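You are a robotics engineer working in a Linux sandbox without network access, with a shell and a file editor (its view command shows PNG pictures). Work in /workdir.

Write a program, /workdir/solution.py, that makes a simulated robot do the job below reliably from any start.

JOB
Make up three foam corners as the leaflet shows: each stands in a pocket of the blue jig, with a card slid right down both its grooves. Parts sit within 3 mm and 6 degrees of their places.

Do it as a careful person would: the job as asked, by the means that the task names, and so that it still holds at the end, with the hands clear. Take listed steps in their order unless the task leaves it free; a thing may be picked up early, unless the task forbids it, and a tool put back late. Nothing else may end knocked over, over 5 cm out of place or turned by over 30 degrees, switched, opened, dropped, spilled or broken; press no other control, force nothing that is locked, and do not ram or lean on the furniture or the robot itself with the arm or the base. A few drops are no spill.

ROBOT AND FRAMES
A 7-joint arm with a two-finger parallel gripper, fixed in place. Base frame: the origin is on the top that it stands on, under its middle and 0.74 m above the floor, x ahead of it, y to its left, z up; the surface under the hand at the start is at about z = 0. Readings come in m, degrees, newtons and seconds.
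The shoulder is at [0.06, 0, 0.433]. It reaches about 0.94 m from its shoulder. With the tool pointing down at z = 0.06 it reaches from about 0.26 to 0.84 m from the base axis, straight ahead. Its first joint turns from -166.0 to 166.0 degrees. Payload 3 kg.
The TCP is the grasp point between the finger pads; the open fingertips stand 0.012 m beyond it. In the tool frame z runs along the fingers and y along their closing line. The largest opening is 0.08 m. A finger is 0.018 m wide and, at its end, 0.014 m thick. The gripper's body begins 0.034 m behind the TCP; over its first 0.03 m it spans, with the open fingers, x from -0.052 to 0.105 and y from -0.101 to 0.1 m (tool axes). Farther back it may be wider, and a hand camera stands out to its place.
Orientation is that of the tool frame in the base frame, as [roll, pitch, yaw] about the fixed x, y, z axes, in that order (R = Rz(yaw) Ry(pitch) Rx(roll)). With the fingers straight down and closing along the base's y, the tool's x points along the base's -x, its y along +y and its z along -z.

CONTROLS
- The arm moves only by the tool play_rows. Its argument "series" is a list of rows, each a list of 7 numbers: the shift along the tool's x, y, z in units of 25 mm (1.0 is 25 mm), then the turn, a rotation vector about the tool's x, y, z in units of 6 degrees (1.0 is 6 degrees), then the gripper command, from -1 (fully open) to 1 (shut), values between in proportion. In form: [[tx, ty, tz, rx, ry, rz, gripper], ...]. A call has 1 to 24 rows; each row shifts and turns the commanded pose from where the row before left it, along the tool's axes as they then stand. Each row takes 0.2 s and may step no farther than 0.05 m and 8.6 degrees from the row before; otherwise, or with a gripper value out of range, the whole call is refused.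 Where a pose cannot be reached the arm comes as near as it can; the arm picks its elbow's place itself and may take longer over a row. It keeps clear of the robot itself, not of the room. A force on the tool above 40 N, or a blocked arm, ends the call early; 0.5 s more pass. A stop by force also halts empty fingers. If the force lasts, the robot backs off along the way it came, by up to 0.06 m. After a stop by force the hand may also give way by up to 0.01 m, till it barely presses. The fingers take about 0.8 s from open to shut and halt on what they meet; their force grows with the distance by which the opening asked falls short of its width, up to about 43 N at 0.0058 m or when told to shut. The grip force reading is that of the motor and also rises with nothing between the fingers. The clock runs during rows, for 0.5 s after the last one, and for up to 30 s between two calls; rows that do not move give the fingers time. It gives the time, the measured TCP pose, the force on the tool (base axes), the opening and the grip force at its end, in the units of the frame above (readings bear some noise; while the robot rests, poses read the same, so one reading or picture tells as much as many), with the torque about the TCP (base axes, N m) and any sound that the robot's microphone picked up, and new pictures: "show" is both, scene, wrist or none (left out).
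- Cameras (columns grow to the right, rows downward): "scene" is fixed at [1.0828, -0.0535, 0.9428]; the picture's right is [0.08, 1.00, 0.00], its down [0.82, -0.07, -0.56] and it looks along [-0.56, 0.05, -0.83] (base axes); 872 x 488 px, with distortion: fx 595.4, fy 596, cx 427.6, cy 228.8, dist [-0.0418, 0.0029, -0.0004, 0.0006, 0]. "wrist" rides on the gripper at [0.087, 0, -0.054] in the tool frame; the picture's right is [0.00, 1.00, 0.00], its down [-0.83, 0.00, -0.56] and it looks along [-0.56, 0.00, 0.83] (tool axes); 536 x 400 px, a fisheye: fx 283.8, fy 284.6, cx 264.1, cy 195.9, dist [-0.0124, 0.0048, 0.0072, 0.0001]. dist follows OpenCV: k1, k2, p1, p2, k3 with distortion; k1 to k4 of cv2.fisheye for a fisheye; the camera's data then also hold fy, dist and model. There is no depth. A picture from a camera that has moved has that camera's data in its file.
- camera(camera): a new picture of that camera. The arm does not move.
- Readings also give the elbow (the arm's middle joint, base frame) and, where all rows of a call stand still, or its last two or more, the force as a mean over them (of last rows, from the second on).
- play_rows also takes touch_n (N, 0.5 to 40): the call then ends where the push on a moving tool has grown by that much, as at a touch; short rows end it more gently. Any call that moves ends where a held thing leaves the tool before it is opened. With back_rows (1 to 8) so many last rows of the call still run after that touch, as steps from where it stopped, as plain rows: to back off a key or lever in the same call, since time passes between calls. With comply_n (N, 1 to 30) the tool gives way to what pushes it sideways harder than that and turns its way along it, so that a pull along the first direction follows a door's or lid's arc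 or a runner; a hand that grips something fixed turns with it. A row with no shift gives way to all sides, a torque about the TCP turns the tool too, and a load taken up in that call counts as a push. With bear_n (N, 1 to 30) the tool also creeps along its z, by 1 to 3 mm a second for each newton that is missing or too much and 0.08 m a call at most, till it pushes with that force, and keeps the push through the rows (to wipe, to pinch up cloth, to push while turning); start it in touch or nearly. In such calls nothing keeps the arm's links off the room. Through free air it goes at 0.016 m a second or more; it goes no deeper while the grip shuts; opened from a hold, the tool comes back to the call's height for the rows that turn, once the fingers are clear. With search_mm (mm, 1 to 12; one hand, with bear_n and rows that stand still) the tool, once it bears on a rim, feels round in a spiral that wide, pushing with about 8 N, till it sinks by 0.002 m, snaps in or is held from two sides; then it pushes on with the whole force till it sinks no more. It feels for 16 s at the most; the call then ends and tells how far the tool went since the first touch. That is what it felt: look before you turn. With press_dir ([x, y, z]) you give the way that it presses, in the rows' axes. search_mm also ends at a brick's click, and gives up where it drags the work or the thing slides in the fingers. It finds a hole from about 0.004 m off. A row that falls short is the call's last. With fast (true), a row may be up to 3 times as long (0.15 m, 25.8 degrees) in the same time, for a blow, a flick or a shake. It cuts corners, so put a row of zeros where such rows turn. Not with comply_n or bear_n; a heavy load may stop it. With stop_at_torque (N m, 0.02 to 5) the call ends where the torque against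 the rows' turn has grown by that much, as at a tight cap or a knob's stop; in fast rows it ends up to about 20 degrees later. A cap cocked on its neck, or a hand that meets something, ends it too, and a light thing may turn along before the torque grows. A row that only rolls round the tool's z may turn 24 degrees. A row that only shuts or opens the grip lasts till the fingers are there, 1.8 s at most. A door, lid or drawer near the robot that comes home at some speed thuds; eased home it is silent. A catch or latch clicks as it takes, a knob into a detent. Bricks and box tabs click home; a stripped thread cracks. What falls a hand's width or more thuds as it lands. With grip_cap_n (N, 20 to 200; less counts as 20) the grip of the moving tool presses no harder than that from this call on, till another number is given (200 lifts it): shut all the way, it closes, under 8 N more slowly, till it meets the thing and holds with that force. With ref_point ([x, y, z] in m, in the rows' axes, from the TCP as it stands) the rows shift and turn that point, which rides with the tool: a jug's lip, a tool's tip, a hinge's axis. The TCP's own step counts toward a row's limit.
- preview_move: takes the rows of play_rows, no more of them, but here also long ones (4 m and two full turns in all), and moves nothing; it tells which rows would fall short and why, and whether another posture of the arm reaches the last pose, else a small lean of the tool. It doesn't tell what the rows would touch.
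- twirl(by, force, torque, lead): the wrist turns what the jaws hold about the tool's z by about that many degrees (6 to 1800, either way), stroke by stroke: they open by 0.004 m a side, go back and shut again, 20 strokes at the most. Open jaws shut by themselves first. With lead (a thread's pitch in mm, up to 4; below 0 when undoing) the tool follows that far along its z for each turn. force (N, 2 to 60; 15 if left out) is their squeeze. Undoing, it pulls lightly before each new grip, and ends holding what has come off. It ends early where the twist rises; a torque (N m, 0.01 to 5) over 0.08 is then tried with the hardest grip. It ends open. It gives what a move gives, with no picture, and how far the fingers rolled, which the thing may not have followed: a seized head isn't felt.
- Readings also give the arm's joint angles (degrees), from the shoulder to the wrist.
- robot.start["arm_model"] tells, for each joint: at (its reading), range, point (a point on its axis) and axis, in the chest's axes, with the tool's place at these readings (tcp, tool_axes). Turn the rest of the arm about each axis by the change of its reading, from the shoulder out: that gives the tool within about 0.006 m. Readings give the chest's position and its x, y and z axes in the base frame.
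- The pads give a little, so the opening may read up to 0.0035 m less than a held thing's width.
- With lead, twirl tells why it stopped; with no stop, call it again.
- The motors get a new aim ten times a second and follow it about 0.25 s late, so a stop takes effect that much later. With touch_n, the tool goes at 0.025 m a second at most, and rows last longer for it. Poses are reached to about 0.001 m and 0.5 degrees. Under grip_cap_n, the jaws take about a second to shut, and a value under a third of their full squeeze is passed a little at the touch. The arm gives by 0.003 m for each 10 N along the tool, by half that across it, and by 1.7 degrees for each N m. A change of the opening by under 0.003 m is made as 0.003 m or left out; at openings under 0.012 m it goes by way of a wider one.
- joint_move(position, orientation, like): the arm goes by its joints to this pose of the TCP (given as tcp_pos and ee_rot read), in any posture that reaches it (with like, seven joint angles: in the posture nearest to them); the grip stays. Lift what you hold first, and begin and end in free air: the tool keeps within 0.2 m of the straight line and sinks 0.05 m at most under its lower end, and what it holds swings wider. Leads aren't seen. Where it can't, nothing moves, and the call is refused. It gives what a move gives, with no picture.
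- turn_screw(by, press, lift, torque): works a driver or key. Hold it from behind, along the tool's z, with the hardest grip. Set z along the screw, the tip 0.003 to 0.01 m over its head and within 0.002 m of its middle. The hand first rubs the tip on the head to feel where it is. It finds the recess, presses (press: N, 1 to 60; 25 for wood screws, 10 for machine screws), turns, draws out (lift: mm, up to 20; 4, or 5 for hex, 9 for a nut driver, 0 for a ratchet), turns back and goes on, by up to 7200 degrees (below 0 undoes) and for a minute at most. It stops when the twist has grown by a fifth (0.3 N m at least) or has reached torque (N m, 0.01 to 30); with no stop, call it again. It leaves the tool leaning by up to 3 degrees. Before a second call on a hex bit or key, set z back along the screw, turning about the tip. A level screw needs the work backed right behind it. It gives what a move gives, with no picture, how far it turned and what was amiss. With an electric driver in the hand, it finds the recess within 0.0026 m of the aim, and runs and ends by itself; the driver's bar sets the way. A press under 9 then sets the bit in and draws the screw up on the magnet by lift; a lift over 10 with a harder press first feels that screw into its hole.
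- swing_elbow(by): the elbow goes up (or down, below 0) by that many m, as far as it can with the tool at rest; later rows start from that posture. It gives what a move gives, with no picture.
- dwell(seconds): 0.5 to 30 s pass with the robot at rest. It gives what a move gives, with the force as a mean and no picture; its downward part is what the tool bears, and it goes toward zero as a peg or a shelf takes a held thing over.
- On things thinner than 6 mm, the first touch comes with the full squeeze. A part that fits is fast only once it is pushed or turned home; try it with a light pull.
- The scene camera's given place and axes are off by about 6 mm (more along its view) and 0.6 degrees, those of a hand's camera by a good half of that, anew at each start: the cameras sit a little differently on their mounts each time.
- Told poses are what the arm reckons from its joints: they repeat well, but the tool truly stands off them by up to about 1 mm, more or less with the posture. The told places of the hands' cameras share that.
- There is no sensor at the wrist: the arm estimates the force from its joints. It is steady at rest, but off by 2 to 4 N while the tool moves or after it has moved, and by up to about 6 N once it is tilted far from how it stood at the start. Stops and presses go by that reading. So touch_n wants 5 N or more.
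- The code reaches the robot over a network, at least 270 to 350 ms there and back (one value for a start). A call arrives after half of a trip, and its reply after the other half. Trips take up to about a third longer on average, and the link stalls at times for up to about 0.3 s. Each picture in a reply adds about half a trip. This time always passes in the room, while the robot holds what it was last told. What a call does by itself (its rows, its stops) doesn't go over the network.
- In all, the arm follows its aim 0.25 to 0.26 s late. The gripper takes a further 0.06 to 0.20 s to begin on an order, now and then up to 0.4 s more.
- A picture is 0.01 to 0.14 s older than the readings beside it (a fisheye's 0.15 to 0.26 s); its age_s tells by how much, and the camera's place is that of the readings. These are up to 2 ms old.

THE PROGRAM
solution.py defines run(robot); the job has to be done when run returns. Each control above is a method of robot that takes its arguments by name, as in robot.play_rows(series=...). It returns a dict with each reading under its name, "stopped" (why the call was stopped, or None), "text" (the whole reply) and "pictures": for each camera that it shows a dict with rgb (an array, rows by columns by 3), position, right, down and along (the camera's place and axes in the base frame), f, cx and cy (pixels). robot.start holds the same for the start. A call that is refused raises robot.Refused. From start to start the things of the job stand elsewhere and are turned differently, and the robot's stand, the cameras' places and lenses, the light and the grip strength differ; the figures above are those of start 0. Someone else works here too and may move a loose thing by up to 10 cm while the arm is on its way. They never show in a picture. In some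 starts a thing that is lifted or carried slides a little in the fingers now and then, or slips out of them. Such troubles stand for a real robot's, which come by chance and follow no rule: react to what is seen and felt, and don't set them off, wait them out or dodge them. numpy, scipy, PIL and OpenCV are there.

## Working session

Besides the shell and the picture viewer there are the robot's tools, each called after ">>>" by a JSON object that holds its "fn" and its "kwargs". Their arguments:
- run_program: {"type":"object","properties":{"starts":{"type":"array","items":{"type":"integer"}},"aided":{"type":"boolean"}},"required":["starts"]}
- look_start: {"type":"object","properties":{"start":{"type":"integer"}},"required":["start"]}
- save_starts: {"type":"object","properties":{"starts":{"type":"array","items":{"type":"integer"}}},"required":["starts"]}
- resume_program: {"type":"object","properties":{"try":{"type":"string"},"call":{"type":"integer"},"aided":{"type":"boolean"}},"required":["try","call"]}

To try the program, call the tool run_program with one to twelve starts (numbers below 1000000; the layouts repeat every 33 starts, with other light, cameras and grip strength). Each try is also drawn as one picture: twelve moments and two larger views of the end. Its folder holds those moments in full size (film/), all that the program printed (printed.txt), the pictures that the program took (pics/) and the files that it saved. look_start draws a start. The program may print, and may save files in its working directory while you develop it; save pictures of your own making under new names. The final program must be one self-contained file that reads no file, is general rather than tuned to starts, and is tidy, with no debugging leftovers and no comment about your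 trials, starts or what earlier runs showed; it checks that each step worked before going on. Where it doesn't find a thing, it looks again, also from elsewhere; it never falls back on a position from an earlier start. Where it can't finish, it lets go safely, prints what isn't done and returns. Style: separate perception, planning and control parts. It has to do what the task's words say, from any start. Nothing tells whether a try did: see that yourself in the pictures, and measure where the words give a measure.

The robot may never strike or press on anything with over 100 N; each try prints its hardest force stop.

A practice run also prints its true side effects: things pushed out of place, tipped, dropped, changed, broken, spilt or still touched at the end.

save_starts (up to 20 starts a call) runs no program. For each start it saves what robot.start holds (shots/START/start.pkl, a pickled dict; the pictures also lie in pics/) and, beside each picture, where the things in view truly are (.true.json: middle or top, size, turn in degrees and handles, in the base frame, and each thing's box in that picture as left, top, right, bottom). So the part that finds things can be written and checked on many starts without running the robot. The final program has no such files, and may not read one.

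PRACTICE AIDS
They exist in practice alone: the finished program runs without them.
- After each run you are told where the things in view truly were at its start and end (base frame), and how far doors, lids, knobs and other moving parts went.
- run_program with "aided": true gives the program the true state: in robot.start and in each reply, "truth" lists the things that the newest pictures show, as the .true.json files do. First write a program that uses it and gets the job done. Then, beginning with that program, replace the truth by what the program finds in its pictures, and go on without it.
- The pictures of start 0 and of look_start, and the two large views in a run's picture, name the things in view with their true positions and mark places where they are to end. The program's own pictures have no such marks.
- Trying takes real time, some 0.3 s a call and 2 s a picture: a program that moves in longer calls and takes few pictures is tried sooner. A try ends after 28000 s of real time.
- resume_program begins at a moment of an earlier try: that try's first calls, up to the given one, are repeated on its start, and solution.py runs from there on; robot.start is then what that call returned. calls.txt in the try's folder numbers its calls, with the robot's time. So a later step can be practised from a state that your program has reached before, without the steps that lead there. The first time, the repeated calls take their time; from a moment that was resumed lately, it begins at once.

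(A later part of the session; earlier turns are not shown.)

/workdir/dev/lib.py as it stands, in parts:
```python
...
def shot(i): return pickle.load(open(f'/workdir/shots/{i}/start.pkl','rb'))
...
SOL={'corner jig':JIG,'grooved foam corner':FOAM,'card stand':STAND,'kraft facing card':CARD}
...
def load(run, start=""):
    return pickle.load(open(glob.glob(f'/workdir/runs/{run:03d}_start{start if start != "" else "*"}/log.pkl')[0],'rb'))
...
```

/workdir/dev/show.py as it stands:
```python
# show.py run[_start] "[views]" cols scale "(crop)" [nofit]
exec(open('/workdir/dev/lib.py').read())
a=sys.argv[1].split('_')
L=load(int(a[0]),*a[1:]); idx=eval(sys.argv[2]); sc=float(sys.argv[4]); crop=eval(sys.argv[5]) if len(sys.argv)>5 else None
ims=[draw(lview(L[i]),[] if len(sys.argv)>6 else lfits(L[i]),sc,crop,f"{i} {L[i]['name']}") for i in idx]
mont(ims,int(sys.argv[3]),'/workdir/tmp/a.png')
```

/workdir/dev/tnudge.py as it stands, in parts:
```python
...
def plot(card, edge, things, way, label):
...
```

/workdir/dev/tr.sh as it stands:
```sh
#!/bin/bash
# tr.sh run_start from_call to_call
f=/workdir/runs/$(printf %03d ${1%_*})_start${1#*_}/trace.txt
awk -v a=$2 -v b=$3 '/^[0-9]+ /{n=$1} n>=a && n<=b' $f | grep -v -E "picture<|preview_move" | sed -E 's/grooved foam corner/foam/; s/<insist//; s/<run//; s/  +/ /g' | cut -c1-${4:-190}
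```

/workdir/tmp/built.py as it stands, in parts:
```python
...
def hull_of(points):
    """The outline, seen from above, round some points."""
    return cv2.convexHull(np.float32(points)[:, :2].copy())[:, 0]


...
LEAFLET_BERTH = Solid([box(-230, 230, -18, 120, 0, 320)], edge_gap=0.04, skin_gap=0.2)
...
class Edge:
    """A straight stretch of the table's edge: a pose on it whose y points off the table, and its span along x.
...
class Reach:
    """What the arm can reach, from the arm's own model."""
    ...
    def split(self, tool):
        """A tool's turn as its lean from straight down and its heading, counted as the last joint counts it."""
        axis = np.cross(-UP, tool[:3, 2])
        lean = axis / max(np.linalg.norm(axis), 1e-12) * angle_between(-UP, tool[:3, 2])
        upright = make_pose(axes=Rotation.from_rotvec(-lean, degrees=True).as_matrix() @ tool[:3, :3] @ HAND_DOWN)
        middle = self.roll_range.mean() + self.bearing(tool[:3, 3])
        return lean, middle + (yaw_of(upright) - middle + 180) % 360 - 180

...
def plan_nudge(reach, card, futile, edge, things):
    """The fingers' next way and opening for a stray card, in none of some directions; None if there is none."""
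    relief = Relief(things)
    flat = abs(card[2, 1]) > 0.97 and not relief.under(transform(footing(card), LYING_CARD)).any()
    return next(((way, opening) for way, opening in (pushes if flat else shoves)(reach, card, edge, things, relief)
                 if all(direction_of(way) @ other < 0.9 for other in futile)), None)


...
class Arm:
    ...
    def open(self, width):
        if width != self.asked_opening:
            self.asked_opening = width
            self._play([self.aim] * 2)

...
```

>>> {"fn": "run_program", "kwargs": {"starts": [100,101,103,104,105,106,107,108,109,110,111,112]}}

```text
start 100: the program ran to its end; ended at 556 s after 277 calls; force stops 0; side effects: none; picture: runs/055_start100/film.png
truly, at the start (base frame, m): corner jig middle [0.388, 0.298, 0.015], turned -55.0 degrees; grooved foam corner middle [0.742, 0.226, 0.056], turned -177.0 degrees; kraft facing card middle [0.117, 0.344, 0.047], turned 180.0 degrees; kraft facing card middle [0.117, 0.285, 0.047], turned 180.0 degrees; grooved foam corner middle [0.616, 0.23, 0.056], turned -89.0 degrees; kraft facing card middle [0.117, 0.234, 0.047], turned 180.0 degrees; kraft facing card middle [0.033, 0.34, 0.047], turned 180.0 degrees; grooved foam corner middle [0.701, 0.424, 0.055], turned 18.0 degrees; kraft facing card middle [0.033, 0.285, 0.047], turned 180.0 degrees; kraft facing card middle [0.033, 0.23, 0.047], turned 180.0 degrees; card stand middle [0.075, 0.287, 0.012], turned 180.0 degrees; corner board middle [0.68, 0.289, 0.003], turned 179.0 degrees; corner leaflet middle [0.389, -0.03, 0.133], turned 173.0 degrees
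truly, at the end (base frame, m): corner jig middle [0.388, 0.298, 0.015], turned -55.0 degrees; grooved foam corner middle [0.386, 0.293, 0.064], turned -55.0 degrees; kraft facing card middle [0.348, 0.391, 0.073], turned 125.0 degrees; kraft facing card middle [0.412, 0.298, 0.073], turned 125.0 degrees; grooved foam corner middle [0.322, 0.386, 0.064], turned -55.0 degrees; kraft facing card middle [0.476, 0.206, 0.073], turned 125.0 degrees; kraft facing card middle [0.301, 0.399, 0.073], turned 35.0 degrees; grooved foam corner middle [0.451, 0.201, 0.064], turned -55.0 degrees; kraft facing card middle [0.364, 0.307, 0.073], turned 35.0 degrees; card stand middle [0.075, 0.287, 0.012], turned 180.0 degrees
91 Setback: the corner isn't where it was.
100 Done foam v3/26 0.90 [715. 304.  56.] t0 n90 []
277 Done: three corners are made up.

start 101: the program ran to its end; ended at 607 s after 290 calls; force stops 0; side effects: none; picture: runs/055_start101/film.png
truly, at the start (base frame, m): corner jig middle [0.421, 0.312, 0.015], turned 93.0 degrees; grooved foam corner middle [0.846, 0.168, 0.056], turned -16.0 degrees; kraft facing card middle [0.167, 0.344, 0.047], turned 180.0 degrees; kraft facing card middle [0.167, 0.285, 0.047], turned 180.0 degrees; grooved foam corner middle [0.655, 0.226, 0.056], turned -91.0 degrees; kraft facing card middle [0.167, 0.234, 0.047], turned 180.0 degrees; kraft facing card middle [0.083, 0.34, 0.047], turned 180.0 degrees; grooved foam corner middle [0.74, 0.416, 0.055], turned -6.0 degrees; kraft facing card middle [0.083, 0.285, 0.047], turned 180.0 degrees; kraft facing card middle [0.083, 0.23, 0.047], turned 180.0 degrees; card stand middle [0.125, 0.287, 0.012], turned 180.0 degrees
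truly, at the end (base frame, m): corner jig middle [0.421, 0.312, 0.015], turned 93.0 degrees; grooved foam corner middle [0.42, 0.428, 0.064], turned 93.0 degrees; kraft facing card middle [0.406, 0.212, 0.073], turned 93.0 degrees; kraft facing card middle [0.399, 0.325, 0.073], turned 93.0 degrees; grooved foam corner middle [0.43, 0.202, 0.064], turned 93.0 degrees; kraft facing card middle [0.395, 0.437, 0.073], turned 93.0 degrees; kraft facing card middle [0.443, 0.179, 0.073], turned 3.0 degrees; grooved foam corner middle [0.423, 0.316, 0.064], turned 93.0 degrees; kraft facing card middle [0.436, 0.292, 0.073], turned 3.0 degrees; kraft facing card middle [0.433, 0.405, 0.073], turned 3.0 degrees; card stand middle [0.125, 0.288, 0.012], turned 180.0 degrees
21 Setback: the corner isn't where it was.
31 Done foam v3/11 0.87 [731. 242.  56.] t0 n90 []
290 Done: three corners are made up.

start 103: the program ran to its end; ended at 594 s after 293 calls; force stops 0; side effects: none; picture: runs/055_start103/film.png
truly, at the start (base frame, m): corner jig middle [0.402, 0.306, 0.015], turned -105.0 degrees; grooved foam corner middle [0.858, 0.231, 0.055], turned 144.0 degrees; kraft facing card middle [0.117, 0.344, 0.047], turned 180.0 degrees; kraft facing card middle [0.117, 0.285, 0.047], turned 180.0 degrees; grooved foam corner middle [0.631, 0.231, 0.056], turned -82.0 degrees; kraft facing card middle [0.117, 0.234, 0.047], turned 180.0 degrees; kraft facing card middle [0.033, 0.34, 0.047], turned 180.0 degrees; grooved foam corner middle [0.681, 0.361, 0.056], turned 99.0 degrees; kraft facing card middle [0.033, 0.285, 0.047], turned 180.0 degrees; kraft facing card middle [0.033, 0.23, 0.047], turned 180.0 degrees; corner leaflet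 middle [0.399, 0.006, 0.133], turned -180.0 degrees; card stand middle [0.075, 0.287, 0.012], turned 180.0 degrees; corner board middle [0.688, 0.297, 0.003], turned -174.0 degrees
truly, at the end (base frame, m): corner jig middle [0.402, 0.306, 0.015], turned -105.0 degrees; grooved foam corner middle [0.369, 0.194, 0.064], turned -105.0 degrees; kraft facing card middle [0.447, 0.396, 0.073], turned 75.0 degrees; kraft facing card middle [0.418, 0.289, 0.073], turned 75.0 degrees; grooved foam corner middle [0.427, 0.413, 0.064], turned -105.0 degrees; kraft facing card middle [0.389, 0.177, 0.073], turned 75.0 degrees; kraft facing card middle [0.423, 0.438, 0.073], turned 165.0 degrees; grooved foam corner middle [0.397, 0.305, 0.064], turned -105.0 degrees; kraft facing card middle [0.392, 0.33, 0.073], turned 165.0 degrees; kraft facing card middle [0.365, 0.219, 0.073], turned 165.0 degrees; card stand middle [0.074, 0.289, 0.012], turned 180.0 degrees
98 Setback DROP foam [628. 323. 148.]
98 Setback: stopped in row 7: the held thing left the tool; the commanded pose is now the measured one.
108 Done foam v3/27 0.91 [641. 374.  57.] t0 n90 []
293 Done: three corners are made up.

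start 104: the program ran to its end; ended at 544 s after 263 calls; force stops 0; side effects: none; picture: runs/055_start104/film.png
truly, at the start (base frame, m): corner jig middle [0.464, 0.358, 0.015], turned 158.0 degrees; grooved foam corner middle [0.858, 0.275, 0.056], turned -176.0 degrees; kraft facing card middle [0.217, 0.394, 0.047], turned 180.0 degrees; kraft facing card middle [0.217, 0.335, 0.047], turned 180.0 degrees; grooved foam corner middle [0.732, 0.277, 0.056], turned -88.0 degrees; kraft facing card middle [0.217, 0.284, 0.047], turned 180.0 degrees; kraft facing card middle [0.133, 0.39, 0.047], turned 180.0 degrees; grooved foam corner middle [0.778, 0.49, 0.054], turned 44.0 degrees; kraft facing card middle [0.133, 0.335, 0.047], turned 180.0 degrees; kraft facing card middle [0.133, 0.28, 0.047], turned 180.0 degrees; card stand middle [0.175, 0.337, 0.012], turned 180.0 degrees
truly, at the end (base frame, m): corner jig middle [0.464, 0.358, 0.015], turned 158.0 degrees; grooved foam corner middle [0.461, 0.362, 0.064], turned 157.0 degrees; kraft facing card middle [0.549, 0.302, 0.073], turned 158.0 degrees; kraft facing card middle [0.443, 0.345, 0.073], turned 157.0 degrees; grooved foam corner middle [0.567, 0.319, 0.064], turned 158.0 degrees; kraft facing card middle [0.34, 0.388, 0.073], turned 158.0 degrees; kraft facing card middle [0.593, 0.32, 0.073], turned 68.0 degrees; grooved foam corner middle [0.359, 0.406, 0.064], turned 157.0 degrees; kraft facing card middle [0.487, 0.363, 0.073], turned 68.0 degrees; kraft facing card middle [0.385, 0.407, 0.073], turned 67.0 degrees; card stand middle [0.175, 0.337, 0.012], turned 180.0 degrees
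263 Done: three corners are made up.

start 105: the program ran to its end; ended at 1255 s after 543 calls; force stops 0; side effects: none; picture: runs/055_start105/film.png
truly, at the start (base frame, m): corner jig middle [0.413, 0.301, 0.015], turned -105.0 degrees; grooved foam corner middle [0.883, 0.277, 0.055], turned -150.0 degrees; kraft facing card middle [0.166, 0.348, 0.047], turned 173.0 degrees; kraft facing card middle [0.159, 0.29, 0.047], turned 173.0 degrees; grooved foam corner middle [0.679, 0.237, 0.056], turned -69.0 degrees; kraft facing card middle [0.153, 0.238, 0.047], turned 173.0 degrees; kraft facing card middle [0.082, 0.354, 0.047], turned 173.0 degrees; grooved foam corner middle [0.697, 0.375, 0.056], turned 112.0 degrees; kraft facing card middle [0.076, 0.3, 0.047], turned 173.0 degrees; kraft facing card middle [0.069, 0.245, 0.047], turned 173.0 degrees; card stand middle [0.118, 0.296, 0.012], turned 173.0 degrees
truly, at the end (base frame, m): corner jig middle [0.413, 0.301, 0.015], turned -105.0 degrees; grooved foam corner middle [0.379, 0.189, 0.064], turned -106.0 degrees; kraft facing card middle [0.459, 0.391, 0.073], turned 75.0 degrees; kraft facing card middle [0.399, 0.173, 0.073], turned 75.0 degrees; grooved foam corner middle [0.439, 0.408, 0.064], turned -105.0 degrees; kraft facing card middle [0.404, 0.325, 0.073], turned 165.0 degrees; kraft facing card middle [0.435, 0.434, 0.073], turned 165.0 degrees; grooved foam corner middle [0.408, 0.299, 0.064], turned -105.0 degrees; kraft facing card middle [0.428, 0.283, 0.073], turned 75.0 degrees; kraft facing card middle [0.374, 0.215, 0.073], turned 165.0 degrees; card stand middle [0.119, 0.296, 0.012], turned 173.0 degrees
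89 Setback: the corner isn't where it was.
98 Done foam v3/26 0.91 [738. 331.  57.] t0 n90 []
126 Setback DROP card [165. 338. 148.]
126 Setback: stopped in row 4: the held thing left the tool; the commanded pose is now the measured one.
178 Done card v3/47 0.79 [166. 364.  25.] t89 n1 []
178 Done nudge0 [124. 399.  15.] > [213. 384.] 0 6s
196 Done card v3/50 0.87 [233. 338.   5.] t87 n5 []
196 Done nudge0 [205. 382.  15.] > [238. 359.] 0 2s
213 Done card v3/53 0.86 [241. 330.   4.] t93 n5 []
213 Done nudge0 [212. 369.  15.] > [241. 341.] 0 1s
230 Done card v3/56 0.88 [245. 327.   4.] t87 n5 []
230 Done nudge0 [209. 353.  15.] > [249. 346.] 0 2s
244 Done card v3/59 0.91 [248. 324.   4.] t87 n6 []
244 Done nudge0 [225. 259.   9.] > [253. 288.] 0 2s
266 Done card v3/62 0.90 [257. 348.   1.] t90 n1 []
266 Done nudge0 [290. 406.   9.] > [255. 363.] 0 1s
280 Done card v3/65 0.90 [240. 309.   1.] t90 n0 []
280 Done nudge0 [222. 247.   9.] > [235. 279.] 0 1s
297 Done card v3/68 0.91 [247. 333.   1.] t90 n1 []
297 Done nudge22 [288. 322.   9.] > [274. 326.] 0 1s
314 Done card v3/71 0.88 [240. 334.   1.] t91 n2 []
314 Done nudge22 [255. 390.   9.] > [247. 372.] 3 1s
329 Done card v3/74 0.87 [237. 322.   1.] t90 n2 []
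329 Done nudge0 [250. 384.   9.] > [247. 369.] 0 1s
415 Done card v3/93 0.87 [236. 316.   1.] t90 n1 []
415 Done nudge0 [222. 254.   9.] > [255. 406.] 0 1s
433 Done card v3/96 0.87 [266. 458.   1.] t90 n0 []
433 Done nudge22 [254. 402.   9.] > [263. 441.] 0 0s
451 Done card v3/99 0.91 [273. 490.   1.] t90 n0 []
452 Done scoop lean 45 slant 0
543 Done: three corners are made up.

start 106: the program ran to its end; ended at 547 s after 257 calls; force stops 0; side effects: none; picture: runs/055_start106/film.png
truly, at the start (base frame, m): corner jig middle [0.465, 0.337, 0.015], turned -180.0 degrees; grooved foam corner middle [0.852, 0.285, 0.056], turned -175.0 degrees; kraft facing card middle [0.217, 0.392, 0.047], turned 179.0 degrees; kraft facing card middle [0.216, 0.334, 0.047], turned 179.0 degrees; grooved foam corner middle [0.726, 0.284, 0.056], turned -87.0 degrees; kraft facing card middle [0.216, 0.282, 0.047], turned 179.0 degrees; kraft facing card middle [0.133, 0.39, 0.047], turned 179.0 degrees; grooved foam corner middle [0.79, 0.48, 0.055], turned 24.0 degrees; kraft facing card middle [0.132, 0.335, 0.047], turned 179.0 degrees; kraft facing card middle [0.132, 0.28, 0.047], turned 179.0 degrees; corner leaflet middle [0.5, 0.041, 0.133], turned -165.0 degrees; corner board middle [0.788, 0.345, 0.003], turned -179.0 degrees; card stand middle [0.174, 0.336, 0.012], turned 179.0 degrees
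truly, at the end (base frame, m): corner jig middle [0.465, 0.337, 0.015], turned -180.0 degrees; grooved foam corner middle [0.462, 0.34, 0.064], turned -179.0 degrees; kraft facing card middle [0.563, 0.315, 0.073], turned 0.0 degrees; kraft facing card middle [0.452, 0.317, 0.073], turned 1.0 degrees; grooved foam corner middle [0.573, 0.339, 0.064], turned 180.0 degrees; kraft facing card middle [0.338, 0.317, 0.073], turned -180.0 degrees; kraft facing card middle [0.597, 0.35, 0.073], turned 90.0 degrees; grooved foam corner middle [0.35, 0.341, 0.064], turned -180.0 degrees; kraft facing card middle [0.486, 0.352, 0.073], turned 90.0 degrees; kraft facing card middle [0.373, 0.352, 0.073], turned 90.0 degrees; card stand middle [0.174, 0.336, 0.012], turned 179.0 degrees
257 Done: three corners are made up.

start 107: the program ran to its end; ended at 508 s after 254 calls; force stops 0; side effects: none; picture: runs/055_start107/film.png
truly, at the start (base frame, m): corner jig middle [0.549, -0.054, 0.015], turned -134.0 degrees; grooved foam corner middle [0.759, -0.392, 0.056], turned 124.0 degrees; kraft facing card middle [0.438, 0.127, 0.047], turned 140.0 degrees; kraft facing card middle [0.401, 0.082, 0.047], turned 140.0 degrees; grooved foam corner middle [0.699, -0.282, 0.056], turned -148.0 degrees; kraft facing card middle [0.367, 0.043, 0.047], turned 140.0 degrees; kraft facing card middle [0.372, 0.179, 0.047], turned 140.0 degrees; grooved foam corner middle [0.882, -0.251, 0.057], turned -95.0 degrees; kraft facing card middle [0.337, 0.137, 0.047], turned 140.0 degrees; kraft facing card middle [0.301, 0.095, 0.047], turned 140.0 degrees; card stand middle [0.37, 0.111, 0.012], turned 140.0 degrees
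truly, at the end (base frame, m): corner jig middle [0.549, -0.054, 0.015], turned -134.0 degrees; grooved foam corner middle [0.545, -0.054, 0.064], turned -134.0 degrees; kraft facing card middle [0.632, 0.003, 0.073], turned 46.0 degrees; kraft facing card middle [0.554, -0.078, 0.073], turned 46.0 degrees; grooved foam corner middle [0.623, 0.028, 0.064], turned -134.0 degrees; kraft facing card middle [0.476, -0.159, 0.073], turned 46.0 degrees; kraft facing card middle [0.633, 0.052, 0.073], turned 136.0 degrees; grooved foam corner middle [0.466, -0.135, 0.064], turned -134.0 degrees; kraft facing card middle [0.554, -0.03, 0.073], turned -44.0 degrees; kraft facing card middle [0.474, -0.111, 0.073], turned -44.0 degrees; card stand middle [0.371, 0.111, 0.012], turned 140.0 degrees
254 Done: three corners are made up.

start 108: the program ran to its end; ended at 613 s after 290 calls; force stops 0; side effects: none; picture: runs/055_start108/film.png
truly, at the start (base frame, m): corner jig middle [0.387, 0.333, 0.015], turned 92.0 degrees; grooved foam corner middle [0.784, 0.264, 0.056], turned 168.0 degrees; kraft facing card middle [0.167, 0.394, 0.047], turned 180.0 degrees; kraft facing card middle [0.167, 0.335, 0.047], turned 180.0 degrees; grooved foam corner middle [0.663, 0.301, 0.056], turned -104.0 degrees; kraft facing card middle [0.167, 0.284, 0.047], turned 180.0 degrees; kraft facing card middle [0.083, 0.39, 0.047], turned 180.0 degrees; grooved foam corner middle [0.8, 0.471, 0.054], turned -18.0 degrees; kraft facing card middle [0.083, 0.335, 0.047], turned 180.0 degrees; kraft facing card middle [0.083, 0.28, 0.047], turned 180.0 degrees; corner leaflet middle [0.397, 0.002, 0.133], turned 175.0 degrees
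truly, at the end (base frame, m): corner jig middle [0.387, 0.333, 0.015], turned 92.0 degrees; grooved foam corner middle [0.389, 0.338, 0.064], turned 92.0 degrees; kraft facing card middle [0.369, 0.233, 0.073], turned 92.0 degrees; kraft facing card middle [0.365, 0.347, 0.073], turned 92.0 degrees; grooved foam corner middle [0.393, 0.224, 0.064], turned 92.0 degrees; kraft facing card middle [0.362, 0.458, 0.073], turned 91.0 degrees; kraft facing card middle [0.406, 0.201, 0.073], turned 2.0 degrees; grooved foam corner middle [0.387, 0.449, 0.064], turned 91.0 degrees; kraft facing card middle [0.4, 0.314, 0.073], turned 1.0 degrees; kraft facing card middle [0.399, 0.425, 0.073], turned -178.0 degrees; card stand middle [0.125, 0.337, 0.012], turned 180.0 degrees
290 Done: three corners are made up.

start 109: the program ran to its end; ended at 1298 s after 565 calls; force stops 0; side effects: none; picture: runs/055_start109/film.png
truly, at the start (base frame, m): corner jig middle [0.417, 0.36, 0.015], turned -65.0 degrees; grooved foam corner middle [0.758, 0.275, 0.056], turned -176.0 degrees; kraft facing card middle [0.114, 0.397, 0.047], turned -174.0 degrees; kraft facing card middle [0.121, 0.339, 0.047], turned -174.0 degrees; grooved foam corner middle [0.632, 0.277, 0.056], turned -88.0 degrees; kraft facing card middle [0.127, 0.288, 0.047], turned -174.0 degrees; kraft facing card middle [0.031, 0.385, 0.047], turned -174.0 degrees; grooved foam corner middle [0.674, 0.45, 0.058], turned -48.0 degrees; kraft facing card middle [0.037, 0.33, 0.047], turned -174.0 degrees; kraft facing card middle [0.043, 0.275, 0.047], turned -174.0 degrees; card stand middle [0.079, 0.336, 0.012], turned -174.0 degrees
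truly, at the end (base frame, m): corner jig middle [0.417, 0.36, 0.015], turned -65.0 degrees; grooved foam corner middle [0.416, 0.356, 0.064], turned -65.0 degrees; kraft facing card middle [0.393, 0.459, 0.073], turned 116.0 degrees; kraft facing card middle [0.442, 0.357, 0.073], turned 115.0 degrees; grooved foam corner middle [0.367, 0.458, 0.064], turned -64.0 degrees; kraft facing card middle [0.396, 0.373, 0.073], turned 25.0 degrees; kraft facing card middle [0.346, 0.474, 0.073], turned 25.0 degrees; grooved foam corner middle [0.463, 0.254, 0.064], turned -64.0 degrees; kraft facing card middle [0.323, 0.359, 0.001], turned 28.0 degrees; kraft facing card middle [0.489, 0.255, 0.073], turned 115.0 degrees; card stand middle [0.078, 0.338, 0.012], turned -174.0 degrees
141 Setback DROP card [249. 380. 225.]
141 Setback: stopped in row 17: the held thing left the tool; the commanded pose is now the measured one.
154 Done card v3/37 0.91 [268. 317.   1.] t90 n2 []
154 Done nudge22 [227. 305.   9.] > [296. 322.] 18 1s
171 Done card v3/40 0.89 [324. 343.   1.] t90 n0 []
171 Done nudge0 [347. 281.   9.] > [330. 305.] 0 1s
189 Done card v3/43 0.92 [313. 362.   1.] t90 n2 []
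189 Done nudge0 [273. 412.   9.] > [287. 385.] 0 1s
206 Done card v3/46 0.92 [324. 343.   1.] t91 n2 []
206 Done nudge0 [355. 289.   9.] > [348. 302.] 0 1s
222 Done card v3/49 0.92 [320. 350.   1.] t91 n2 []
222 Done None 23s
222 Done make_room False [ 74. 376.]
294 Done card v3/65 0.90 [320. 350.   1.] t90 n1 []
294 Done nudge0 [342. 289.   9.] > [334. 302.] 0 1s
311 Done card v3/68 0.92 [317. 356.   1.] t89 n2 []
311 Done None 1s
311 Done make_room False [ 73. 376.]
352 Done card v3/75 0.91 [317. 356.   1.] t91 n2 []
352 Done nudge22 [280. 335.   9.] > [292. 343.] 1 1s
368 Done card v3/78 0.90 [324. 359.   2.] t90 n0 []
368 Done None 0s
368 Done make_room False [ 74. 376.]
392 Done card v3/87 0.90 [323. 359.   2.] t91 n2 []
392 Done None 0s
392 Done make_room False [ 74. 376.]
439 Setback: no card is left in the stand.
465 Done card v3/113 0.91 [324. 359.   1.] t90 n1 []
465 Done None 0s
472 Done make_room True [  1. 401.]
478 Done card v3/116 0.90 [324. 359.   2.] t91 n1 []
478 Done None 0s
478 Done make_room False [  1. 401.]
485 Done card v3/119 0.55 [300. 347.  27.] t92 n84 []
489 Done card v4/120 0.93 [324. 359.   2.] t90 n2 []
489 Done None 1s
489 Done make_room False [  1. 402.]
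496 Done card v3/123 0.91 [323. 359.   2.] t89 n2 []
496 Done None 1s
496 Done make_room False [  1. 402.]
504 Done card v3/126 0.89 [323. 359.   2.] t92 n3 []
504 Done None 0s
504 Done make_room False [  1. 402.]
552 Setback: no card is left in the stand.
564 Not done: the corner in pocket 3 isn't made up.

start 110: the program ran to its end; ended at 582 s after 270 calls; force stops 0; side effects: none; picture: runs/055_start110/film.png
truly, at the start (base frame, m): corner jig middle [0.447, 0.365, 0.015], turned 73.0 degrees; grooved foam corner middle [0.837, 0.265, 0.056], turned 166.0 degrees; kraft facing card middle [0.228, 0.391, 0.047], turned 161.0 degrees; kraft facing card middle [0.209, 0.336, 0.047], turned 161.0 degrees; grooved foam corner middle [0.718, 0.306, 0.056], turned -106.0 degrees; kraft facing card middle [0.192, 0.287, 0.047], turned 161.0 degrees; kraft facing card middle [0.148, 0.415, 0.047], turned 161.0 degrees; grooved foam corner middle [0.817, 0.404, 0.056], turned 75.0 degrees; kraft facing card middle [0.13, 0.363, 0.047], turned 161.0 degrees; kraft facing card middle [0.112, 0.311, 0.047], turned 161.0 degrees; card stand middle [0.17, 0.351, 0.012], turned 161.0 degrees
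truly, at the end (base frame, m): corner jig middle [0.447, 0.365, 0.015], turned 73.0 degrees; grooved foam corner middle [0.451, 0.367, 0.064], turned 73.0 degrees; kraft facing card middle [0.399, 0.276, 0.073], turned 73.0 degrees; kraft facing card middle [0.432, 0.383, 0.073], turned 73.0 degrees; grooved foam corner middle [0.419, 0.259, 0.064], turned 73.0 degrees; kraft facing card middle [0.464, 0.493, 0.073], turned 73.0 degrees; kraft facing card middle [0.421, 0.233, 0.073], turned 163.0 degrees; grooved foam corner middle [0.483, 0.475, 0.064], turned 73.0 degrees; kraft facing card middle [0.454, 0.341, 0.073], turned 163.0 degrees; kraft facing card middle [0.488, 0.449, 0.073], turned 163.0 degrees; card stand middle [0.17, 0.352, 0.012], turned 161.0 degrees
97 Setback: the corner isn't where it was.
106 Done foam v3/26 0.91 [806. 305.  56.] t0 n90 []
270 Done: three corners are made up.

start 111: the program ran to its end; ended at 629 s after 305 calls; force stops 0; side effects: none; picture: runs/055_start111/film.png
truly, at the start (base frame, m): corner jig middle [0.427, 0.342, 0.015], turned 104.0 degrees; grooved foam corner middle [0.893, 0.227, 0.056], turned -156.0 degrees; kraft facing card middle [0.217, 0.394, 0.047], turned 180.0 degrees; kraft facing card middle [0.217, 0.335, 0.047], turned 180.0 degrees; grooved foam corner middle [0.726, 0.312, 0.056], turned 69.0 degrees; kraft facing card middle [0.217, 0.284, 0.047], turned 180.0 degrees; kraft facing card middle [0.133, 0.39, 0.047], turned 180.0 degrees; grooved foam corner middle [0.816, 0.487, 0.053], turned 99.0 degrees; kraft facing card middle [0.133, 0.335, 0.047], turned 180.0 degrees; kraft facing card middle [0.133, 0.28, 0.047], turned 180.0 degrees; corner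 leaflet middle [0.457, 0.009, 0.133], turned -175.0 degrees; corner board middle [0.793, 0.325, 0.003], turned -178.0 degrees
truly, at the end (base frame, m): corner jig middle [0.427, 0.342, 0.015], turned 104.0 degrees; grooved foam corner middle [0.43, 0.346, 0.064], turned 104.0 degrees; kraft facing card middle [0.431, 0.24, 0.073], turned 104.0 degrees; kraft facing card middle [0.404, 0.35, 0.073], turned 104.0 degrees; grooved foam corner middle [0.457, 0.236, 0.064], turned 104.0 degrees; kraft facing card middle [0.377, 0.46, 0.073], turned 104.0 degrees; kraft facing card middle [0.474, 0.216, 0.073], turned 14.0 degrees; grooved foam corner middle [0.402, 0.456, 0.064], turned 104.0 degrees; kraft facing card middle [0.446, 0.325, 0.073], turned 14.0 degrees; kraft facing card middle [0.418, 0.436, 0.073], turned 13.0 degrees; card stand middle [0.176, 0.337, 0.012], turned -180.0 degrees; corner leaflet middle [0.457, 0.009, 0.133], turned -175.0 degrees
305 Done: three corners are made up.

start 112: the program ran to its end; ended at 1149 s after 525 calls; force stops 0; side effects: none; picture: runs/055_start112/film.png
truly, at the start (base frame, m): corner jig middle [0.461, -0.126, 0.015], turned 135.0 degrees; grooved foam corner middle [0.695, -0.447, 0.056], turned 139.0 degrees; kraft facing card middle [0.326, 0.09, 0.047], turned 135.0 degrees; kraft facing card middle [0.285, 0.049, 0.047], turned 135.0 degrees; grooved foam corner middle [0.607, -0.357, 0.056], turned -133.0 degrees; kraft facing card middle [0.248, 0.012, 0.047], turned 135.0 degrees; kraft facing card middle [0.264, 0.147, 0.047], turned 135.0 degrees; grooved foam corner middle [0.808, -0.245, 0.052], turned 92.0 degrees; kraft facing card middle [0.225, 0.108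, 0.047], turned 135.0 degrees; kraft facing card middle [0.186, 0.069, 0.047], turned 135.0 degrees; card stand middle [0.256, 0.079, 0.012], turned 135.0 degrees
truly, at the end (base frame, m): corner jig middle [0.461, -0.126, 0.015], turned 135.0 degrees; grooved foam corner middle [0.461, -0.121, 0.064], turned 135.0 degrees; kraft facing card middle [0.515, -0.21, 0.073], turned -45.0 degrees; kraft facing card middle [0.437, -0.13, 0.073], turned -45.0 degrees; grooved foam corner middle [0.539, -0.2, 0.064], turned 135.0 degrees; kraft facing card middle [0.358, -0.051, 0.073], turned -45.0 degrees; kraft facing card middle [0.563, -0.209, 0.073], turned 45.0 degrees; grooved foam corner middle [0.382, -0.042, 0.064], turned 135.0 degrees; kraft facing card middle [0.486, -0.129, 0.073], turned -135.0 degrees; kraft facing card middle [0.406, -0.051, 0.073], turned 45.0 degrees; card stand middle [0.256, 0.08, 0.012], turned 135.0 degrees
106 Setback DROP foam [ 540. -281.  225.]
106 Setback: stopped in row 6: the held thing left the tool; the commanded pose is now the measured one.
113 Done foam v3/28 0.87 [ 609. -258.   56.] t0 n90 []
295 Setback: the corner doesn't stand in its pocket.
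303 Done foam v3/66 0.87 [ 399. -179.   64.] t121 n31 []
333 Done foam v3/73 0.84 [ 623. -330.   51.] t90 n0 []
412 Done card v4/96 0.67 [ 365. -243.   26.] t91 n90 []
416 Done card v5/97 0.64 [ 365. -243.   26.] t90 n90 []
418 Done card v6/98 0.61 [ 365. -243.   27.] t90 n90 []
419 Done SIDE
419 Done scoop lean 0 slant 90
451 Done card v3/102 0.87 [263. 148.  28.] t90 n90 []
452 Done scoop lean 35 slant 55
524 Done: three corners are made up.
```

```bash
cd /workdir && cat > dev/tseq.py <<'EOF'
# tseq.py run start : the logged sequence of nudges, replanned
exec(open('/workdir/dev/tnudge.py').read().split("if __name__")[0])
run, st = map(int, sys.argv[1:3]); R = Reach(shot(st % 33 if st % 33 != 3 else 36)); ims = []
for i, e in enumerate(load(run, st)):
    if 'plan' not in e: continue
    card, futile, ed, things = e['plan']
    edge = Edge.__new__(Edge); edge.__dict__.update(ed); edge.outline = hull_of(edge.outline)
    things = [(SOL[n] if n else LEAFLET_BERTH, p) for n, p in things]
    if len(ims) >= int(sys.argv[3]): break
    n = plan_nudge(R, card, futile, edge, things)
    ims.append(plot(card, edge, things, n, '%d f%d' % (i, len(futile)))[40:360, 40:360])
ims += [np.zeros_like(ims[0])] * (-len(ims) % 5)
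cv2.imwrite('/workdir/tmp/n0.png', np.vstack([np.hstack(ims[j:j + 5]) for j in range(0, len(ims), 5)]))
EOF
python3 dev/tseq.py 55 109 5; cp tmp/n0.png tmp/n1.png; python3 dev/tseq.py 55 105 10; python3 -c "
import cv2,numpy as np
cv2.imwrite('/workdir/tmp/n0.png',np.vstack([cv2.imread('/workdir/tmp/n1.png'),cv2.imread('/workdir/tmp/n0.png')]))"; dev/tr.sh 55_112 268 296 170 | grep -v -E "VIEW|raise_elbow"
```

```text
268 565s move<release<face_wall n3 p[406. -50.7 173.2] r[-179.9, 0.1, -135.1] w10.6 F[0.5, 0.6, -0.2] q[-116 -13 119 162 45 16 -85] 
269 566s move<travel<look_at n1 p[417.1 -52. 189.6] r[-179.9, 0.0, -135.1] w10.6 F[-1.0, 1.3, 0.2] q[-106 -12 107 161 36 19 -78] 
271 570s move<straighten<travel n8 p[654.9 -87.5 399.1] r[-179.9, 0.0, -135.2] w10.6 F[-1.2, 0.6, -0.9] q[-66 22 64 109 -22 63 -38] 
273 574s straighten<travel<look_at n0 p[654.5 -86.6 399.6] r[180.0, 0.1, -135.1] w10.6 F[1.1, 1.1, 0.3] q[ -9 11 0 110 0 60 -53] 
274 579s move<travel<look_at n19 p[420. 8. 190.5] r[179.9, 5.9, 89.7] w10.6 F[0.6, 1.0, 1.1] q[ -2 2 1 162 -21 17 110] 
 locate corner jig (460.6 -126.7 -0.4 y134.7 t0.1) merit 0.90 moved [-0. -0.2 -0.4] [0. 0.1 0. ] 
 locate foam (381.2 -42.0 13.5 y134.8 t0.1) merit 0.79 moved [ 0.9 -0.1 0. ] [ 0. -0. -0.] 
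 locate foam (381.2 -42.0 13.5 y134.8 t0.1) merit 0.79 moved [ 0.9 -0.1 0. ] [ 0. -0. -0.] 
 OFFSET 2 [-0.1 -0.1 0. ] [ 0. -0. 0.1] {0: 1, 1: 1}
276 585s move<travel<look_at n17 p[368.3 186.9 189.5] r[-179.7, -4.3, -148.4] w10.6 F[0.3, -0.3, 0.8] q[ 9 3 22 160 -4 22 2] 
 locate card stand (358.3 182.6 -0.6 y134.5 t0.0) merit 0.85 moved [ 0.1 -0.4 -0.6] [ 0. -0. -0.1] 
278 588s open<move_stand<put_stand_back n2 p[368.4 186.5 189.4] r[-179.8, -4.3, -148.6] w30.5 F[0.3, -0.1, 0.7] q[ 9 3 22 160 -4 22 2] 
279 594s move<travel<move_stand n22 p[426.9 190. 50.7] r[180.0, -0.1, -45.7] w30.5 F[-0.9, 1.2, 1.3] q[ 19 36 1 143 -39 1 -76] 
280 596s feel<move_stand<put_stand_back n8 p[426.7 190.4 20.9] r[180.0, -0.1, -45.2] w30.5 F[0.0, 1.8, 1.6] q[ 22 42 -2 140 -40 -2 -75] 
281 598s pinch<take<move_stand n2 p[426.7 190.5 21.1] r[-179.9, -0.2, -45.3] w16.3 F[0.6, 1.1, 1.0] q[ 23 42 -3 140 -40 -2 -75] 
282 603s move<slide_stand<move_stand n19 p[322.9 88.2 20.9] r[-179.9, -0.2, -45.2] w16.3 F[0.7, -0.3, 2.0] q[ 38 46 -24 159 -37 -29 -79] 
283 604s open<release<move_stand n2 p[322.7 88.2 21.4] r[-179.9, -0.2, -45.2] w30.5 F[-0.1, 0.7, 1.4] q[ 38 46 -24 159 -38 -28 -79] 
284 606s move<release<move_stand n3 p[322.2 87.6 65.9] r[-179.9, -0.2, -45.2] w30.5 F[0.1, 1.3, 0.0] q[ 37 34 -26 165 -42 -21 -80] 
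285 608s move<travel<look_at n4 p[401.5 113.7 189.8] r[179.9, 0.1, -45.2] w30.5 F[-0.5, 0.0, 0.3] q[ -18 2 35 163 -5 15 -113] 
286 612s move<travel<look_at n16 p[393.9 134.9 190. ] r[-179.9, -4.4, -157.6] w30.5 F[0.2, 0.2, 0.8] q[ -8 3 29 160 -4 22 3] 
 locate card stand (253.0 79.6 -0.1 y134.5 t0.0) merit 0.85 moved [ 0.7 1.5 -0.1] [ 0. 0. -0.1] 
288 617s move<travel<look_at n16 p[ 540.1 -151.8 189.6] r[179.9, 5.8, 89.5] w30.5 F[0.4, 1.2, 1.4] q[-14 18 -4 138 -11 23 84] 
 locate corner jig (460.8 -126.0 -0.5 y134.8 t0.0) merit 0.90 moved [ 0.3 -0.6 -0.5] [ 0. -0. 0.] 
 locate foam (538.7 -201.1 13.5 y134.7 t0.0) merit 0.87 moved [1.4 1.6 0.1] [-0. 0. -0.] 
 OFFSET 0 [1.8 0.6 0.1] [-0. 0. -0.] {1: 1, 0: 1}
290 621s move<travel<look_at n5 p[459.3 -70.4 189.3] r[179.7, 6.0, 89.7] w30.5 F[0.5, 0.2, 1.4] q[ -6 7 -5 155 -18 17 97] 
 locate corner jig (460.5 -126.4 -0.6 y134.8 t0.1) merit 0.94 moved [-0. 0.5 -0.6] [0. 0.1 0. ] 
 locate foam (459.5 -121.0 13.4 y134.8 t0.1) merit 0.08 moved [ 0.4 0.4 -0. ] [ 0. -0. -0.1] 
 locate foam (459.4 -121.1 13.3 y134.8 t0.1) merit 0.08 moved [ 0.4 0.5 -0. ] [ 0. -0. -0.1] 
292 624s move<travel<look_at n6 p[438.5 -76.4 189.8] r[179.8, 5.8, 115.2] w30.5 F[0.2, 1.0, 0.0] q[-10 5 -4 160 -20 12 71] 
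 locate corner jig (458.9 -126.0 0.1 y134.9 t0.0) merit 0.75 moved [1.4 0.8 0.1] [-0. 0. 0.1] 
 locate corner jig (458.8 -125.9 0.2 y134.9 t0.0) merit 0.75 moved [1.5 0.8 0.2] [-0. 0. 0.1] 
 locate foam (464.1 -113.6 14.1 y136.9 t0.0) merit 0.13 moved [ 2.4 -8.2 -0. ] [-0. 0. 2.1] 
 locate foam (466.1 -109.4 14.1 y128.3 t0.0) merit 0.16 moved [ 3.9 -12.5 -0. ] [-0. 0. -6.5] 
294 629s move<travel<look_at n7 p[511.1 -84.3 189.8] r[-179.9, 5.7, 84.5] w30.5 F[-0.2, 0.6, 1.1] q[ -9 13 -2 145 -14 22 98] 
 locate corner jig (460.6 -126.1 -0.7 y134.7 t0.1) merit 0.80 moved [-1.4 -1.1 -0.7] [ 0.1 0.1 -0.2] 
 locate corner jig (460.6 -126.1 -0.6 y134.7 t0.1) merit 0.80 moved [-1.4 -1.1 -0.6] [ 0.1 0.1 -0.2] 
 locate foam (460.1 -118.3 13.3 y134.6 t0.1) merit 0.04 moved [ 1.9 -1.9 -0. ] [-0. 0. -0.2] 
 locate foam (460.6 -117.7 13.3 y134.7 t0.1) merit 0.03 moved [ 1.9 -2.7 0. ] [-0. -0. -0.1] 
Setback: the corner doesn't stand in its pocket.
296 632s move<travel<withdraw n1 p[511.3 -84.7 225. ] r[179.9, 5.7, 84.7] w30.5 F[-0.8, 0.4, -0.5] q[ -9 7 -1 146 -12 27 96] 
```

View /workdir/tmp/n0.png

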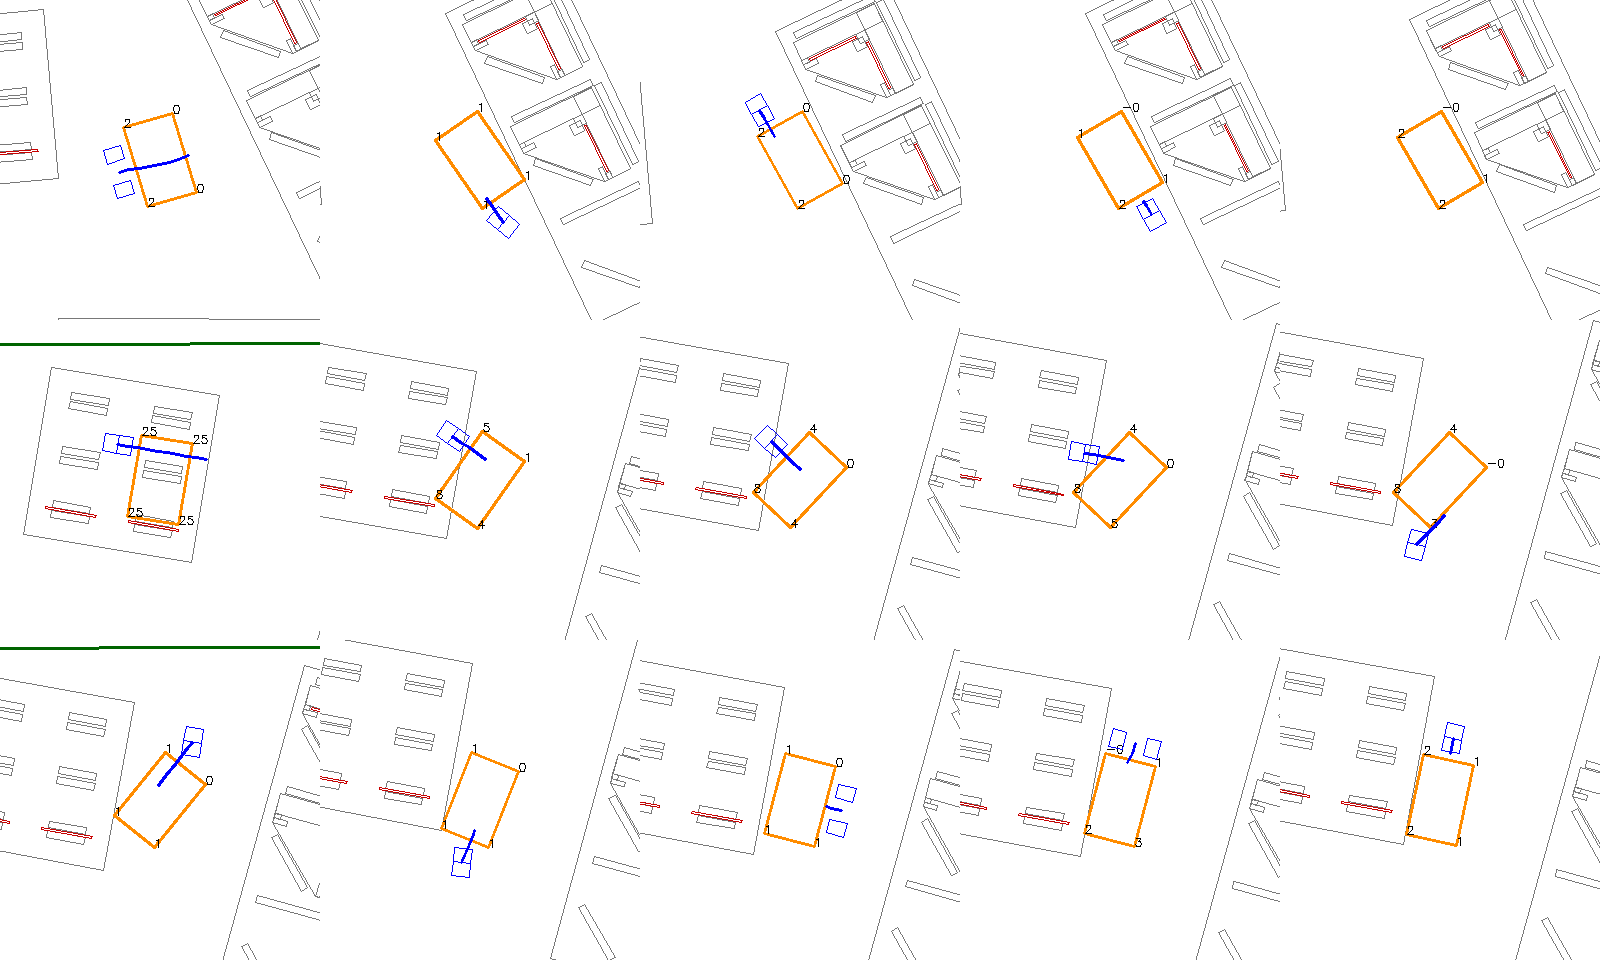

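```bash
cd /workdir && grep -n -E "VIEW (5[2-9]|6[0-3])|heard" runs/055_start112/trace.txt | cut -c1-200; python3 dev/show.py 55_112 "[53,54,55,56,57,58,59,60,61]" 3 0.8 None nofit
```

```text
198:106 239s move<travel<carry_corner n13 p[ 540.5 -281.3  225.3] r[-179.9, 0.2, 137.8] w0.0 F[0.1, 0.3, 0.4] q[-22  20  -8 126   5  34   9] STOP stopped in row 6: the held thing left the tool; the co
399:   VIEW 52 wrist
412:   VIEW 53 wrist
421:   VIEW 54 wrist
436:   VIEW 55 wrist
441:   VIEW 56 wrist
458:   VIEW 57 wrist
465:   VIEW 58 wrist
477:   VIEW 59 wrist
481:   VIEW 60 wrist
487:   VIEW 61 wrist
493:   VIEW 62 wrist
500:   VIEW 63 wrist
```

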